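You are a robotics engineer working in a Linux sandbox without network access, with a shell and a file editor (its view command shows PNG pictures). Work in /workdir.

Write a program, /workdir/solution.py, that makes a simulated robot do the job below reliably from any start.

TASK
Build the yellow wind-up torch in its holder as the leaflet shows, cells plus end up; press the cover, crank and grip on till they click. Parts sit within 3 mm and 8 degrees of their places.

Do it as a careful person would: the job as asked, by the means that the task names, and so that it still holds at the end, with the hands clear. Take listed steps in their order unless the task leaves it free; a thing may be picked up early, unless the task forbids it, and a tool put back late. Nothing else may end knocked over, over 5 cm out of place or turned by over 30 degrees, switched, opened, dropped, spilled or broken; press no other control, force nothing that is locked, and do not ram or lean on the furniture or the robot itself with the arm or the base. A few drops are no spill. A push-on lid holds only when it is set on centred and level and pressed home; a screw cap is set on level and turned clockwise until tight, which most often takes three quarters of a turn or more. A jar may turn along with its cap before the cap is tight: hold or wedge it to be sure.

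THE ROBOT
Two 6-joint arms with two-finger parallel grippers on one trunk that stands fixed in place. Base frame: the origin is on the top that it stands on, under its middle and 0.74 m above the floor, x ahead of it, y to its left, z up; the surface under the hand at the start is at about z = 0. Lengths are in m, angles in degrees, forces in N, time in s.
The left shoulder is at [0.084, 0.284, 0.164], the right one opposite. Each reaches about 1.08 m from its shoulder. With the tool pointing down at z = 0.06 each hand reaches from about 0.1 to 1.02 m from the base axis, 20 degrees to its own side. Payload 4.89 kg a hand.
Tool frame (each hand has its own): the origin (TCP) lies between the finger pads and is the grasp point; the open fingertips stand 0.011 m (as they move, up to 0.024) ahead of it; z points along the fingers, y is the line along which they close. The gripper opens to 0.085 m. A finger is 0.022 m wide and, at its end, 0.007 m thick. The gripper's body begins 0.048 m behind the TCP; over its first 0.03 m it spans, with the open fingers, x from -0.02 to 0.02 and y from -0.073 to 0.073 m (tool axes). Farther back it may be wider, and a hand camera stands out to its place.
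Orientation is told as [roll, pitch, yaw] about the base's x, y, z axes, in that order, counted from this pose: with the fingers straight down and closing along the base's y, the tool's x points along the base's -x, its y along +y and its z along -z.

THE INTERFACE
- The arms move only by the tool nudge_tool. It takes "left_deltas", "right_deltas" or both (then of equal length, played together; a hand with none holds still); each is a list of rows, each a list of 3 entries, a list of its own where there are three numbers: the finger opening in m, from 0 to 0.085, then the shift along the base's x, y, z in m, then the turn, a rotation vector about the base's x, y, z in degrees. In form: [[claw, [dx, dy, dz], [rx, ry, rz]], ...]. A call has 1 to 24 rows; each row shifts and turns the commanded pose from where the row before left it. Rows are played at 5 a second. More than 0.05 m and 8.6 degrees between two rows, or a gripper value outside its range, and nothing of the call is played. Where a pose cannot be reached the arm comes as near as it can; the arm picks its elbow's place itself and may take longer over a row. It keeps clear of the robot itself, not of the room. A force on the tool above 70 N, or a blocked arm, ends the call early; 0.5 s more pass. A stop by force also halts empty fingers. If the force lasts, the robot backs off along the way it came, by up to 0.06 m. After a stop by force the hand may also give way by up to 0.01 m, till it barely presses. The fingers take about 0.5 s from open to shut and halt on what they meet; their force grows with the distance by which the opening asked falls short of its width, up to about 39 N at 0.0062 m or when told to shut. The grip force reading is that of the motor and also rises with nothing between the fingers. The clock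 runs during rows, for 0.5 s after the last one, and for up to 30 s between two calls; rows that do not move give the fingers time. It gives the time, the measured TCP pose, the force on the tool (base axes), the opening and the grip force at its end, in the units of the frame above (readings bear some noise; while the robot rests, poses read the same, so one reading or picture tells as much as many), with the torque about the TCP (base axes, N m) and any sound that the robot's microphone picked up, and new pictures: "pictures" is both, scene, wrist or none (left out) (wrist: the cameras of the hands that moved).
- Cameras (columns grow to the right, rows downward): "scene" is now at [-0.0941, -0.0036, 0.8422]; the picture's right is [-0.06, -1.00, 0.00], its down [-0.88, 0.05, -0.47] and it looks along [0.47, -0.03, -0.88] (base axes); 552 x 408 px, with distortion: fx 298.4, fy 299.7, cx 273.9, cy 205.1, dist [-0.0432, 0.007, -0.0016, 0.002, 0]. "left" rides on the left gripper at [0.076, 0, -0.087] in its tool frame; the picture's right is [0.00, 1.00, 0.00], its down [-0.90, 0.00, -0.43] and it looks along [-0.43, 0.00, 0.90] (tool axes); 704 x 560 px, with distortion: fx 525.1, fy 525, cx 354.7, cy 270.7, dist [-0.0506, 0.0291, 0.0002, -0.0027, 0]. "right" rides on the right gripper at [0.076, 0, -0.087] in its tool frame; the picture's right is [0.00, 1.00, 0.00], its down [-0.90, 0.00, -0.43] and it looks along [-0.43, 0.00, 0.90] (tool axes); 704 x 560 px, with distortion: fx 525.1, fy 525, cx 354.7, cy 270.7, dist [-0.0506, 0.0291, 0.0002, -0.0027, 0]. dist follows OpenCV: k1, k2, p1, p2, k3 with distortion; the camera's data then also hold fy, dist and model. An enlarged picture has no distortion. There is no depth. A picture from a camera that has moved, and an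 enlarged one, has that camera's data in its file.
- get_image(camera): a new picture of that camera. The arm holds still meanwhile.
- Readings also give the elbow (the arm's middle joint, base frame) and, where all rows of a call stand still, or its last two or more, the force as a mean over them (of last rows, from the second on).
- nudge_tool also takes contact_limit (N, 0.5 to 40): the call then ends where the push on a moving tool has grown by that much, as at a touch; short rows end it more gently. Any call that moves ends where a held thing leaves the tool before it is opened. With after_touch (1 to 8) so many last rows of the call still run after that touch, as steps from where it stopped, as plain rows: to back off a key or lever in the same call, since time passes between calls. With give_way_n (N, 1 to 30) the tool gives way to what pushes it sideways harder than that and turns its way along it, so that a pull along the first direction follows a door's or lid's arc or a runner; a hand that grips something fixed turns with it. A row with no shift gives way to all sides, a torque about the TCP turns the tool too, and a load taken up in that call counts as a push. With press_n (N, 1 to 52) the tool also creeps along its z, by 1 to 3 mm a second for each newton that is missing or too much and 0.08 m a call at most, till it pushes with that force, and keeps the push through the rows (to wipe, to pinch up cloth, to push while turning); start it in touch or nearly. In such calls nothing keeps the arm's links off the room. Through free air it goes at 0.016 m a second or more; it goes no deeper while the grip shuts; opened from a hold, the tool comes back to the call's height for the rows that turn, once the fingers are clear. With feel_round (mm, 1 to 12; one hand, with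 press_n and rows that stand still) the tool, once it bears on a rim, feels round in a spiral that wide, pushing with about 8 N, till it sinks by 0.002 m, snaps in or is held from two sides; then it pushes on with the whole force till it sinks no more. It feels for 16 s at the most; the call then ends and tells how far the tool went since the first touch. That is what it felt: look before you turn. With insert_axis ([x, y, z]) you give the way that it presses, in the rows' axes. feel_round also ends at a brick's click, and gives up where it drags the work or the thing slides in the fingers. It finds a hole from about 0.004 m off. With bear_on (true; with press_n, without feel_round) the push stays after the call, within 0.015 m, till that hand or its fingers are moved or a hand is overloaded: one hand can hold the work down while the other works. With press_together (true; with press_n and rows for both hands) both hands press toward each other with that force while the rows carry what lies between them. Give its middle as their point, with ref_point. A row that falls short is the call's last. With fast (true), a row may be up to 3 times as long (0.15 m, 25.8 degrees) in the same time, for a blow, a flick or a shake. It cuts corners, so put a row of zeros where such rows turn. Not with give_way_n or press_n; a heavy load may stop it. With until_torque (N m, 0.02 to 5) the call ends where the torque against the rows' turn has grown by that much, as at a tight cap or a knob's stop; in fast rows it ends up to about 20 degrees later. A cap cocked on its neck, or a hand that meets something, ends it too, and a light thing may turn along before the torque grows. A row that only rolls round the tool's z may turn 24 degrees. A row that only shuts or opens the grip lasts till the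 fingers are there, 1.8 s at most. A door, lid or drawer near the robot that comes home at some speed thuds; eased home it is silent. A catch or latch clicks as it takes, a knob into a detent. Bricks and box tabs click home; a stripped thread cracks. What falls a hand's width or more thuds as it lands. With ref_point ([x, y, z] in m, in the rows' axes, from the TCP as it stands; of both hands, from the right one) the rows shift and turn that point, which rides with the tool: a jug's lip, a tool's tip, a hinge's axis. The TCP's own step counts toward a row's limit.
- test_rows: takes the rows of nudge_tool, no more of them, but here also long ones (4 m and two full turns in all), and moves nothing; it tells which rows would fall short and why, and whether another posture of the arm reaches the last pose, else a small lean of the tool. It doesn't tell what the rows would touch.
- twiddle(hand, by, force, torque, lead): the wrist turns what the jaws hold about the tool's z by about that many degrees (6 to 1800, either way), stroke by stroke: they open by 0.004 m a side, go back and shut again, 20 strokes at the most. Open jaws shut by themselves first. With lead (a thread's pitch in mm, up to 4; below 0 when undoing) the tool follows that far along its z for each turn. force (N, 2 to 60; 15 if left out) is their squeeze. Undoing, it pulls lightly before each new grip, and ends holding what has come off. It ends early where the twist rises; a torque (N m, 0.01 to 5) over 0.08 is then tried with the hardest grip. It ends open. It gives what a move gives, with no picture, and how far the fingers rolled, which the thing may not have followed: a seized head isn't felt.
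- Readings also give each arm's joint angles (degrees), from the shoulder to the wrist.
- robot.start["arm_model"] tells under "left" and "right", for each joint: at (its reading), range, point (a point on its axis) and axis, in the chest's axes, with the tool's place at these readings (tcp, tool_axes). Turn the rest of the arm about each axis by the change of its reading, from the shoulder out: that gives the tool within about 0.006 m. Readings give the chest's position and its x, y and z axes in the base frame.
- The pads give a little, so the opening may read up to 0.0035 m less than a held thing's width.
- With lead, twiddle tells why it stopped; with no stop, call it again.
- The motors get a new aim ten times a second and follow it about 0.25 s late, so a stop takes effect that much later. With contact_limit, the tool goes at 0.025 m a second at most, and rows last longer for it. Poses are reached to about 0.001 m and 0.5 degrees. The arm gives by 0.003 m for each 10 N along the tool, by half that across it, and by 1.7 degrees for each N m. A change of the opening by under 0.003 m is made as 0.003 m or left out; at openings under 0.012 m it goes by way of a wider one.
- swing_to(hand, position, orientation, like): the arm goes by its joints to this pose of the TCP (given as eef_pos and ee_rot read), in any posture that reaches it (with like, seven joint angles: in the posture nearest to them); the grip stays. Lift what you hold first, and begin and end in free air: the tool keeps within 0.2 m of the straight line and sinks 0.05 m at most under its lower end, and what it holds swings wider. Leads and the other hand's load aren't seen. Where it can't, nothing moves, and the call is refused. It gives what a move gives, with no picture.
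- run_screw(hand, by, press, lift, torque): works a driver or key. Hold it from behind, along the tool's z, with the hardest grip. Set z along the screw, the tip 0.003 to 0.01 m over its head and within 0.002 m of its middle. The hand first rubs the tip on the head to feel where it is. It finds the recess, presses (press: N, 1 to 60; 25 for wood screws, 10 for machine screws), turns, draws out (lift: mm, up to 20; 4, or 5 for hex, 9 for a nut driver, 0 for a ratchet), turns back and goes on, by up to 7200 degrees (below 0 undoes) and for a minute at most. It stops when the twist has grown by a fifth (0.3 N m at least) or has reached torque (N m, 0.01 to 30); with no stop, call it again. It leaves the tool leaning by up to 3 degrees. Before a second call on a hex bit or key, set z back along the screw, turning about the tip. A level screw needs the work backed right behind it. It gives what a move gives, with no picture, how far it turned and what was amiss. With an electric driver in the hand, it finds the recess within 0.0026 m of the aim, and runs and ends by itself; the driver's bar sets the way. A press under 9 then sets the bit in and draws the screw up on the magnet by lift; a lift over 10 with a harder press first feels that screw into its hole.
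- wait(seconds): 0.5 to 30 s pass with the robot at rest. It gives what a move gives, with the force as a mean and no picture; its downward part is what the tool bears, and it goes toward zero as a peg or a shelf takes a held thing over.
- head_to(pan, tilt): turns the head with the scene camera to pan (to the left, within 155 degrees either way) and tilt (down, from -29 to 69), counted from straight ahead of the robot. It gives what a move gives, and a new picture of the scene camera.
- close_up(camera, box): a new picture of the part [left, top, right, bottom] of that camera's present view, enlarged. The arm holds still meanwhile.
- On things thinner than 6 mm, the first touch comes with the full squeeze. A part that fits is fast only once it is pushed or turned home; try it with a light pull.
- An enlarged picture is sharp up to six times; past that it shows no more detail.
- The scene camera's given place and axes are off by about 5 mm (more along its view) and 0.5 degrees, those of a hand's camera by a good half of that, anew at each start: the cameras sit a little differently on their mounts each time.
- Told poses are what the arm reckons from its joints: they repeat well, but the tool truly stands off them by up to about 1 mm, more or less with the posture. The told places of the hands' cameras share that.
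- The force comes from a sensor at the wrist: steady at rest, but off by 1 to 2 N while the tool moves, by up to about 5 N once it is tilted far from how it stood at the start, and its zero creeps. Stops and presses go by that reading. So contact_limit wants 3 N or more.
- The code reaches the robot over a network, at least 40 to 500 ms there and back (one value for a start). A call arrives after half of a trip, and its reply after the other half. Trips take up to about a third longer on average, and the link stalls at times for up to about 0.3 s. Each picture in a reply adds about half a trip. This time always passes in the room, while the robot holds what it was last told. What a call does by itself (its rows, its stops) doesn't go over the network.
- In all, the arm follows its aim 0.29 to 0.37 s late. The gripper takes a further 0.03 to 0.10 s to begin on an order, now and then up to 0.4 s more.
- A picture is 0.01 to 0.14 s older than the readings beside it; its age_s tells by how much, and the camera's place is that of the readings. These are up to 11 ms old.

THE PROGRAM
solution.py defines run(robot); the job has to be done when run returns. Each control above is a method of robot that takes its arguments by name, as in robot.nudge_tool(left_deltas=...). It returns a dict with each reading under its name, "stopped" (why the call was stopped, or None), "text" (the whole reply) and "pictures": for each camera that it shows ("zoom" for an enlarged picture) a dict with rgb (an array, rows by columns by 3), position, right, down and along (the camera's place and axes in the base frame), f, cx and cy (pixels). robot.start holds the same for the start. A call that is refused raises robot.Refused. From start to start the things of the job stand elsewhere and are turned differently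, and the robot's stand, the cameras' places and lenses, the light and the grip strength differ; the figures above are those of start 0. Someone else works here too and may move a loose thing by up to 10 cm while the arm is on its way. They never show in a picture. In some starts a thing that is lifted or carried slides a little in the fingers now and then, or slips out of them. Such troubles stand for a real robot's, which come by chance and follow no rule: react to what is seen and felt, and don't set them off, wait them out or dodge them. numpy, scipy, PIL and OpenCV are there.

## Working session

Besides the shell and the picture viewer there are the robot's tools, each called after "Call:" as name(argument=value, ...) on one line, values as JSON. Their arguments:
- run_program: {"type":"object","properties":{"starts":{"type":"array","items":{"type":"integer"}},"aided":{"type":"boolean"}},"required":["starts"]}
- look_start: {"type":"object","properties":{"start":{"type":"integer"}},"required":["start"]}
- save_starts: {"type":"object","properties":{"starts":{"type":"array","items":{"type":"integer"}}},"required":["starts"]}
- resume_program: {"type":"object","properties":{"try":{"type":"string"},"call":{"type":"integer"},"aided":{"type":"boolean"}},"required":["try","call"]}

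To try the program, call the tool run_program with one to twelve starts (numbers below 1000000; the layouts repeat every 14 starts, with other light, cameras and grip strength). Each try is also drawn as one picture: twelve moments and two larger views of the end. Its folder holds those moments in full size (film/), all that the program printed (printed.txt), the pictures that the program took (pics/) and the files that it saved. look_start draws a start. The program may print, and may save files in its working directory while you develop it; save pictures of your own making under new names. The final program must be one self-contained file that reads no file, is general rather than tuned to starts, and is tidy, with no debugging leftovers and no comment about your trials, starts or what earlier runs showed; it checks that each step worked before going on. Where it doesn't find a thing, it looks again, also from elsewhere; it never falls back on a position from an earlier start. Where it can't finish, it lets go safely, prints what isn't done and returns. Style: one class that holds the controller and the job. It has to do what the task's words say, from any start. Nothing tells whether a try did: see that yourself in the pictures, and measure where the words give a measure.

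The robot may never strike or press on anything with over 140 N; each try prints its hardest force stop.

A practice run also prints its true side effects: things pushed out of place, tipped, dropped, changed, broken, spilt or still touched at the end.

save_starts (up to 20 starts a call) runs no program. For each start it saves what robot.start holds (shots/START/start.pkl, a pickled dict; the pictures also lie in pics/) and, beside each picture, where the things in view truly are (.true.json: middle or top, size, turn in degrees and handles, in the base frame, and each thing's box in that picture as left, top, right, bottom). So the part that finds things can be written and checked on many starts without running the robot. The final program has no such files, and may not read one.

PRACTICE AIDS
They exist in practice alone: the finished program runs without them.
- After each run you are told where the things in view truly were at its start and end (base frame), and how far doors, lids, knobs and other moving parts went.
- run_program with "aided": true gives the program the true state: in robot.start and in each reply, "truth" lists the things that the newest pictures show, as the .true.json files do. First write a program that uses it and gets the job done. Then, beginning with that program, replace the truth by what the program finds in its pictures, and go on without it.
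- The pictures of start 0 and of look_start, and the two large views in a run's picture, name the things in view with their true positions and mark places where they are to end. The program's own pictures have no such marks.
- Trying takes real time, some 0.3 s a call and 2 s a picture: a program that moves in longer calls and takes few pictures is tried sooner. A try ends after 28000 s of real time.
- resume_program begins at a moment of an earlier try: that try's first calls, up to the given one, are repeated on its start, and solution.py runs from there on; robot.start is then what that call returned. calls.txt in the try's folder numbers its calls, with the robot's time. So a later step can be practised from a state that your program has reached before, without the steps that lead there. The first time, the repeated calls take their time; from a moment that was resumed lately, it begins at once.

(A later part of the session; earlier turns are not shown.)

```bash
cd /workdir && ls && wc -l src/*.py && cat build.sh devsol.sh final.py
```

```text
__pycache__
ba.py
build.sh
dev.py
devsol.sh
dv.py
final.py
fitdev.py
geo.py
kin.py
lg.sh
main.py
mont.py
mv.py
pics
rs.py
runs
shots
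solution.py
src
start0
sv.py
tmp
vm.py
   65 src/10_head.py
  197 src/20_arm.py
  113 src/30_shapes.py
  157 src/35_parts.py
  285 src/40_vision.py
  124 src/45_survey.py
   90 src/50_grasps.py
  288 src/60_motion.py
  189 src/70_seeing.py
  404 src/80_job.py
 1912 total
cat src/*.py > main.py
sh /workdir/build.sh
cat > /workdir/solution.py <<'F'
import sys; sys.path.insert(0,'/workdir')
from dv import *
def run(robot): dev_run(robot)
F
"""Strips the development lines from main.py and writes solution.py."""
import re,sys
out=[]
for l in open('/workdir/main.py'):
    t=l.strip()
    if re.match(r'self\.(note|say|stock|keep)\(',t) or t.startswith(('if DEBUG','DEBUG =')): continue
    out.append(l.replace(' and not DEBUG',''))
s=''.join(out); assert 'DEBUG' not in s and 'self.say' not in s and 'self.note' not in s
compile(s,'s','exec'); open(sys.argv[1] if len(sys.argv)>1 else '/workdir/solution.py','w').write(s)
```

```bash
cd /workdir && cat src/10_head.py src/20_arm.py src/30_shapes.py
```

```text
"""Builds the wind-up torch in its holder, step by step as the leaflet shows.

Poses are 4 x 4 matrices in the base frame. A hand's frame has its origin at the TCP, z up along
the fingers and y along their closing line. One arm works while the other is parked out of the way.
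"""
import itertools
from types import SimpleNamespace

import cv2
import numpy as np
from scipy import ndimage
from scipy.optimize import least_squares
from scipy.spatial import cKDTree
from scipy.spatial.transform import Rotation

DEBUG = False
MM = 0.001
UP = np.array([0.0, 0.0, 1.0])
HANDS = ("left", "right")
ARMS = list(itertools.product(HANDS, (False, True)))


def frame(position=(0, 0, 0), yaw=0.0, pitch=0.0, roll=0.0):
    pose = np.eye(4)
    pose[:3, :3] = Rotation.from_euler("xyz", [roll, pitch, yaw], degrees=True).as_matrix()
    pose[:3, 3] = position
    return pose


def moved(pose, shift):
    result = pose.copy()
    result[:3, 3] += shift
    return result


def apply(pose, points):
    return np.asarray(points) @ pose[:3, :3].T + pose[:3, 3]


def inverse(pose):
    return np.linalg.inv(pose)


def yaw_of(pose):
    return np.degrees(np.arctan2(pose[1, 0], pose[0, 0]))


def tilt_of(pose):
    return np.degrees(np.arccos(np.clip(pose[2, 2], -1, 1)))


def wrapped(angle, period=360.0):
    return (angle + period / 2) % period - period / 2


def unit(vectors):
    return vectors / (np.linalg.norm(vectors, axis=-1, keepdims=True) + 1e-12)


def difference(pose, goal):
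    """The shift and the rotation vector (degrees) that take pose to goal."""
    turn = Rotation.from_matrix(goal[:3, :3] @ pose[:3, :3].T).as_rotvec(degrees=True)
    return goal[:3, 3] - pose[:3, 3], turn


# The arms. The right one is described; the left one is its mirror image. A "state" of an arm is
# (x, y, z of the TCP, pitch of the last link, fifth joint, sixth joint): it fixes the posture too.

MIRROR = {"left": np.array([1.0, -1.0, 1.0]), "right": np.ones(3)}
ARM_BASE = np.array([0.06, -0.42, 0.164])
UPPER_ARM, FOREARM, WRIST_OFFSET, WRIST_LINK, HAND_LENGTH = 0.425, 0.392, 0.134, 0.1, 0.242
JOINT_LIMITS = np.array([[-165, -90, 6, -64.5, -165, -172], [165, 108, 161, 270, 165, 172]])
PARKED = np.array([85.0, 0.0, 12.0, 12.0, 90.0, 0.0])
FULL_OPENING = 0.085
STIFFNESS = 3000.0
SHIFT_GRID, TURN_GRID = MM, 0.5
STATE_WEIGHTS = np.array([1, 1, 1, 0.005, 0.005, 0.0012])
STILL = (np.zeros(3), np.zeros(3))

# Joint waypoints from the parked pose down to the middle of the table: wrist outward, wrist flipped.
WAY_OUT = {False: np.array([[42, 0, 58, 35, 90, 0], [52, 0, 128, 128, 90, 0]], float),
           True: np.array([[42, 0, 58, 35, 90, 0], [35, 0, 85, -62, -90, 0], [40, 0, 102, -62, -90, 0],
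                           [41, 11, 114, -55, -90, 0]], float)}


def on_grid(values, grid):
    """The motors' aims come in whole steps; a step is taken only where it clearly helps."""
    return grid * np.sign(values) * np.floor(np.abs(values) / grid + 0.42)


def tip_depth(opening):
    """How far the fingertips stand beyond the TCP at an opening."""
    return np.sqrt(0.0572 ** 2 - (opening / 2 - 0.0052) ** 2) - 0.0330


def arm_links(hand, joints):
    """Capsules (from, to, radius) of the arm and the hand's poses, for rows of joint angles."""
    j = np.radians(np.atleast_2d(joints)).T[:, :, None]
    out = np.hstack([np.cos(j[0]), np.sin(j[0]), 0 * j[0]])
    side = np.cross(UP, out)

    def along(angle):
        return np.sin(angle) * out + np.cos(angle) * UP

    base = ARM_BASE + 0 * out
    elbow = base + UPPER_ARM * along(j[1])
    wrist = elbow + FOREARM * along(j[1] + j[2])
    pitch = j[1] + j[2] - j[3]
    link = along(pitch + np.pi / 2)
    knuckle = wrist + WRIST_OFFSET * side
    flange = knuckle + WRIST_LINK * link
    z = np.sin(j[4]) * along(pitch) - np.cos(j[4]) * side
    x = np.cos(j[5]) * link - np.sin(j[5]) * np.cross(z, link)
    mirror = MIRROR[hand]
    poses = np.tile(np.eye(4), (len(out), 1, 1))
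    poses[:, :3, :3] = np.stack([x, np.cross(z, x), z], axis=2) * np.outer(mirror, mirror)
    poses[:, :3, 3] = (flange - HAND_LENGTH * z) * mirror
    capsules = [(base, base + 0.145 * side, 0.066), (base + 0.138 * side, elbow + 0.138 * side, 0.052),
                (elbow + 0.005 * side, elbow + 0.16 * side, 0.062), (elbow, wrist, 0.046),
                (wrist - 0.015 * side, knuckle, 0.044), (knuckle - 0.02 * link, flange, 0.044),
                (flange + 0.02 * z, flange - 0.14 * z, 0.042)]
    return [(a * mirror, b * mirror, r) for a, b, r in capsules], poses


def state_from_joints(hand, joints):
    position = arm_links(hand, joints)[1][0, :3, 3]
    return np.array([*position, joints[1] + joints[2] - joints[3], joints[4], joints[5]])


def joints_from_states(hand, states):
    """Rows of joint angles; NaN where a state is out of reach."""
    states = np.atleast_2d(states)
    x, y, z = (states[:, :3] * MIRROR[hand] - ARM_BASE).T
    pitch, fifth = np.radians(states[:, 3:5]).T
    lateral = WRIST_OFFSET + HAND_LENGTH * np.cos(fifth)
    with np.errstate(invalid="ignore"):
        out = np.sqrt(x * x + y * y - lateral ** 2)
        first = np.arctan2(y, x) - np.arctan2(lateral, out)
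        out = out + HAND_LENGTH * np.sin(fifth) * np.sin(pitch) - WRIST_LINK * np.cos(pitch)
        up = z + HAND_LENGTH * np.sin(fifth) * np.cos(pitch) + WRIST_LINK * np.sin(pitch)
        bend = np.arccos((out ** 2 + up ** 2 - UPPER_ARM ** 2 - FOREARM ** 2) / (2 * UPPER_ARM * FOREARM))
    lean = np.arctan2(out, up) - np.arctan2(FOREARM * np.sin(bend), UPPER_ARM + FOREARM * np.cos(bend))
    joints = np.column_stack([np.degrees([first, lean, bend, lean + bend - pitch]).T, states[:, 4:]])
    joints[~((joints >= JOINT_LIMITS[0]) & (joints <= JOINT_LIMITS[1])).all(axis=1)] = np.nan
    return joints


def state_from_pose(hand, pose, flipped):
    """The state that reaches a pose with the wrist outward or, if flipped, folded inward."""
    mirror = MIRROR[hand]
    x, _, z = (pose[:3, :3] * np.outer(mirror, mirror)).T
    flange = pose[:3, 3] * mirror + HAND_LENGTH * z - ARM_BASE
    first = np.arctan2(flange[1], flange[0]) - np.arcsin(min(1, WRIST_OFFSET / np.hypot(*flange[:2])))
    out = np.array([np.cos(first), np.sin(first), 0])
    side = np.cross(UP, out)
    fifth = np.arccos(-z @ side) * (-1 if flipped else 1)
    upright = (z + np.cos(fifth) * side) / np.sin(fifth)
    link = np.cross(side, upright)
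    pitch = wrapped(np.degrees(np.arctan2(upright @ out, upright[2])) - 90) + 90
    sixth = -np.arctan2(x @ np.cross(z, link), x @ link)
    return np.array([*pose[:3, 3], pitch, np.degrees(fifth), np.degrees(sixth)])


def hand_spheres(opening):
    """Rows of x, y, z, radius in the hand's frame that cover the fingers, knuckles and camera, and how far
    each may reach into the zones round the robot's body."""
    tip, half = -tip_depth(opening), opening / 2
    spheres = [(-0.082, 0, 0.103, 0.03, 0.019), (-0.05, 0, 0.125, 0.025, 0.019), (0.036, 0, 0.1, 0.026, 0.019)]
    coupler = np.linspace((half + 0.026, tip + 0.049), (0.058 + 0.04 * opening, 0.063 + 0.26 * opening), 4)
    for side in (-1, 1):
        spheres += [(x, side * (half + 0.0036), tip + z, 0.0042, 0)
                    for x in (-0.0075, 0, 0.0075) for z in (0.0036, 0.013, 0.023)]
        spheres += [(0, side * (half + 0.009), tip + 0.013, 0.007, 0),
                    (0, side * (half + 0.012), tip + 0.027, 0.009, 0), (0, side * 0.021, 0.073, 0.023, 0)]
        spheres += [(x, side * y, z, 0.009, 0)
                    for x in (-0.007, 0.007) for y, z in [(half + 0.007, tip + 0.042), *coupler]]
    return np.array(spheres)


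def fingertips(narrowest, widest):
    """The outer corners of the fingertips in the hand's frame."""
    return np.array(list(itertools.product((-0.011, 0.011), (-widest / 2 - 0.007, widest / 2 + 0.007), [-tip_depth(narrowest)])))


def way_up(pose, flat=False):
    """The poses by which a hand leaves with a part: straight up at first, then back along its fingers.
    On the flat way it backs out close over the table before it rises."""
    back = 0.038 * pose[:3, 2] * (1, 1, 0)
    middle = [0.003 * UP, 0.7 * back + 0.003 * UP] if flat else [0.012 * UP, back / 2 + 0.031 * UP]
    return [moved(pose, shift) for shift in (0, *middle, back + 0.05 * UP)]


def capsule_spheres(capsules, count=7):
    share = np.linspace(0, 1, count)[None, :, None]
    centres = np.concatenate([a[:, None] + share * (b - a)[:, None] for a, b, _ in capsules], axis=1)
    return centres, np.repeat([r for _, _, r in capsules], count)


def slab(pose, size, rounding=0.0, margin=0.0):
    """An obstacle: a box about a pose whose four upright edges are rounded."""
    return np.array([*inverse(pose)[:3].ravel(), *(np.array(size) / 2), rounding, margin])


def rod(start, end, radius, margin=0.0):
    start, end = np.array(start, float), np.array(end, float)
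    pose = frame((start + end) / 2)
    pose[:3, :3] = Rotation.align_vectors([end - start], [UP])[0].as_matrix()
    return slab(pose, (2 * radius, 2 * radius, np.linalg.norm(end - start)), radius, margin)


def capsule(start, end, radius):
    return rod(start, end, 0, radius)


def slab_distances(slabs, points):
    """Signed distances, less the margins, of points (..., 3) from each slab: (..., slabs)."""
    slabs = np.asarray(slabs)
    into = slabs[:, :12].reshape(-1, 4)
    local = np.abs(points @ into[:, :3].T + into[:, 3]).reshape(*points.shape[:-1], len(slabs), 3)
    x, y, z = np.moveaxis(local - slabs[:, 12:15], -1, 0)
    x, y = x + slabs[:, 15], y + slabs[:, 15]
    flat = np.hypot(np.maximum(x, 0), np.maximum(y, 0)) + np.minimum(np.maximum(x, y), 0) - slabs[:, 15]
    return np.hypot(np.maximum(flat, 0), np.maximum(z, 0)) + np.minimum(np.maximum(flat, z), 0) - slabs[:, 16]


TABLE = slab(frame((0.15, 0, -0.05)), (2, 2, 0.1))
FEET = [rod(ARM_BASE * mirror * (1, 1, 0), ARM_BASE * mirror * (1, 1, 0.25), 0.076, 0.004) for mirror in MIRROR.values()]
MAST = [rod((0, 0, 0), (0, 0, 0.058), 0.05, 0.006), rod((0, 0, 0), (0, 0, 0.09), 0.04, 0.006),
        slab(frame((-0.018, 0, 0.096)), (0.174, 0.053, 0.021), 0.004, 0.004),
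        slab(frame((-0.075, 0, 0.11)), (0.066, 0.066, 0.04), 0.03, 0.008),
        rod((0, 0, 0.1), (-0.14, 0, 0.84), 0.018, 0.01), slab(frame((-0.13, 0, 0.87)), (0.16, 0.13, 0.12), 0, 0.01)]


def body_zones(hand):
    """The zones round the mast, the pedestals and the other, parked arm that an arm's controller keeps out of."""
    shoulder, upper_arm = [(a[0], b[0]) for a, b, _ in arm_links(HANDS[hand == "left"], PARKED)[0][:2]]
    feet = [ARM_BASE * mirror * (1, 1, 0) for mirror in (MIRROR[hand] * (1, -1, 1), MIRROR[hand])]
    return np.array([rod((0, 0, 0), (0, 0, 0.055), 0.063), rod((0, 0, 0), (0, 0, 0.103), 0.042),
                     capsule((-0.006, 0, 0.1), (-0.14, 0, 0.84), 0.014), capsule(*shoulder, 0.087),
                     capsule(*upper_arm, 0.065), *(rod(foot + 0.028 * UP, foot + 0.084 * UP, 0.107) for foot in feet)])


ZONES = {hand: body_zones(hand) for hand in HANDS}


def zone_gaps(hand, centres, radii):
    """The gaps of an arm's spheres from those zones and, from the wrist on, from its own shoulder and upper arm."""
    gaps = slab_distances(ZONES[hand], centres)
    gaps[:, :28, -1] = 1
    gaps = gaps.min(axis=2)
    shoulder = centres[:, :1] + 1.06 * (centres[:, :7] - centres[:, :1])
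    for link, radius in ((shoulder, 0.088), (centres[:, 7:14], 0.082)):
        own = np.linalg.norm(centres[:, 28:, None] - link[:, None], axis=3).min(axis=2) - radius
        gaps[:, 28:] = np.minimum(gaps[:, 28:], own)
    return (gaps - radii).min(axis=1)


def bay_round(holder):
    """The walls behind and beside the holder, which is bolted to the table, and the cartons along them."""
    return [slab(holder @ frame((0, 0.57, 0)), (4, 0.2, 4), 0, 0.02), slab(holder @ frame((0.645, 0, 0)), (0.2, 4, 4), 0, 0.015),
            slab(holder @ frame((0, 0.39, 0)), (4, 0.22, 0.28), 0, 0.01),
            slab(holder @ frame((-1.2, 0.35, 0)), (1, 0.3, 0.6), 0, 0.01)]


# Shapes, given in mm. Each is a mesh: its edges (two ends and the two faces' normals) and triangles.

def circle(radius, count=36):
    angles = np.linspace(0, 2 * np.pi, count, endpoint=False)
    return radius * np.column_stack([np.cos(angles), np.sin(angles)])


def rectangle(length, width):
    return np.array([(1, 1), (-1, 1), (-1, -1), (1, -1)]) * (length / 2, width / 2)


def torch_outline(inset=0.0):
    corners = []
    for quarter, corner in enumerate(rectangle(145, 56)):
        radius = 6.0 if corner[0] > 0 else 14.0
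        arc = np.roll(circle(max(radius - inset, 0.5), 24), -6 * quarter, axis=0)[:7]
        corners.append(corner - np.sign(corner) * max(radius, inset + 0.5) + arc)
    return np.vstack(corners)


def loft(levels, at=(0, 0)):
    """The skin over a series of (outline, height), running up the outside and on inward."""
    rings = MM * np.array([np.column_stack([outline + at, np.full(len(outline), z)]) for outline, z in levels])
    ahead = np.roll(rings, -1, axis=1)
    normals = unit(unit(np.cross(ahead[1:] - rings[:-1], rings[1:] - ahead[:-1]) * 1e6))
    below = np.concatenate([0 * normals[:1] - UP, normals])
    above = np.concatenate([normals, 0 * normals[:1] - UP])
    edges = np.concatenate([np.stack([rings, ahead, below, above], axis=2),
                            np.stack([rings[:-1], rings[1:], np.roll(normals, 1, axis=1), normals], axis=2)])
    triangles = np.concatenate([np.stack([rings[:-1], ahead[:-1], ahead[1:]], axis=2),
                                np.stack([rings[:-1], ahead[1:], rings[1:]], axis=2)])
    return SimpleNamespace(edges=edges.reshape(-1, 4, 3), triangles=triangles.reshape(-1, 3, 3))


def prism(outline, low, high, at=(0, 0)):
    return loft([(outline, low), (outline, high), (0 * outline + outline.mean(axis=0), high)], at)


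def lathe(profile, at=(0, 0), count=36):
    return loft([(circle(radius, count), z) for radius, z in profile], at)


def block(levels, at=(0, 0)):
    """A closed loft over rectangles, given as (length, width, height)."""
    levels = [*levels, (0, 0, levels[-1][2])]
    return loft([(rectangle(length, width), z) for length, width, z in levels], at)


def joined(*shapes):
    return SimpleNamespace(edges=np.concatenate([shape.edges for shape in shapes]),
                           triangles=np.concatenate([shape.triangles for shape in shapes]))


def placed(shape, pose):
    edges = shape.edges @ pose[:3, :3].T
    edges[:, :2] += pose[:3, 3]
    return SimpleNamespace(edges=edges, triangles=apply(pose, shape.triangles))


def cogs(teeth, low, high, smooth=False):
    """A toothed wheel or, if smooth, the disc that it looks like from afar."""
    if smooth:
        return prism(circle(0.3 * teeth + 0.2), low, high)
    angles = 2 * np.pi / teeth * (np.arange(teeth)[:, None] + (-0.34, -0.14, 0.14, 0.34)).ravel()
    radii = 0.3 * teeth + np.tile((-0.55, 0.65, 0.65, -0.55), teeth)
    return prism(radii[:, None] * np.column_stack([np.cos(angles), np.sin(angles)]), low, high)


def without_edges(shape):
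    return SimpleNamespace(edges=shape.edges[:0], triangles=shape.triangles)


def cloud_of(shape, spacing=2 * MM):
    """Points about a spacing apart on a shape's creases, and more sparsely on its faces."""
    start, end, first, second = np.moveaxis(shape.edges, 1, 0)
    counts = np.ceil(np.linalg.norm(end - start, axis=1) / spacing * ((first * second).sum(axis=1) < 0.87))
    points = [np.linspace(a, b, int(count) + 1) for a, b, count in zip(start, end, counts) if count]
    a, b, c = np.moveaxis(shape.triangles, 1, 0)
    areas = np.linalg.norm(np.cross(b - a, c - a), axis=1) / 2
    random = np.random.default_rng(0)
    faces = shape.triangles[random.choice(len(areas), int(areas.sum() / (3 * spacing ** 2)), p=areas / areas.sum())]
    points = np.vstack([*points, np.einsum("ni,nij->nj", random.dirichlet([1, 1, 1], len(faces)), faces)])
    return points[np.unique(np.rint(2 * points / spacing), axis=0, return_index=True)[1]]


# A finger's pad, carrier and knuckle: half width, inner and outer face from the pad's face, height over
# the tip, and how the outer face slopes from there.
FINGER = np.array([(11, 0, 7.2, 0, 0), (7.5, 6, 10.2, 3.5, 470), (15, 0, 33, 33, 0)]) * MM


def finger_distances(points, narrowest, widest):
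    """Signed distances of points in the hand's frame from the fingers, between two openings."""
    x, y, z = np.abs(points[:, :1]), np.abs(points[:, 1:2]), points[:, 2:] + tip_depth(narrowest)
    half_width, inner, outer, rise, slope = FINGER.T
    beyond = y - widest / 2 - outer - slope * np.maximum(z - rise, 0)
    gaps = np.stack([x - half_width, np.maximum(narrowest / 2 + inner - y, beyond), rise - z])
    return (np.linalg.norm(np.maximum(gaps, 0), axis=0) + np.minimum(gaps.max(axis=0), 0)).min(axis=1)


def pads_shape(opening):
    half, tip = opening / MM / 2, -tip_depth(opening) / MM
    return joined(*(prism(rectangle(22, outer - inner), tip + 3.5, tip + 37.5, (-0.5, side * (half + (inner + outer) / 2)))
                    for side in (-1, 1) for inner, outer in ((0, 1.5), (1.5, 6.5))))


def finger_triangles(opening):
    half, tip = opening / MM / 2, -tip_depth(opening) / MM
    return np.concatenate([
        prism(rectangle(2 * half_width, outer - inner + 4 * (slope > 0)), tip + rise, 70,
              (0, side * (half + (inner + outer) / 2 + 2 * (slope > 0)))).triangles
        for half_width, inner, outer, rise, slope in FINGER / MM for side in (-1, 1)])
```

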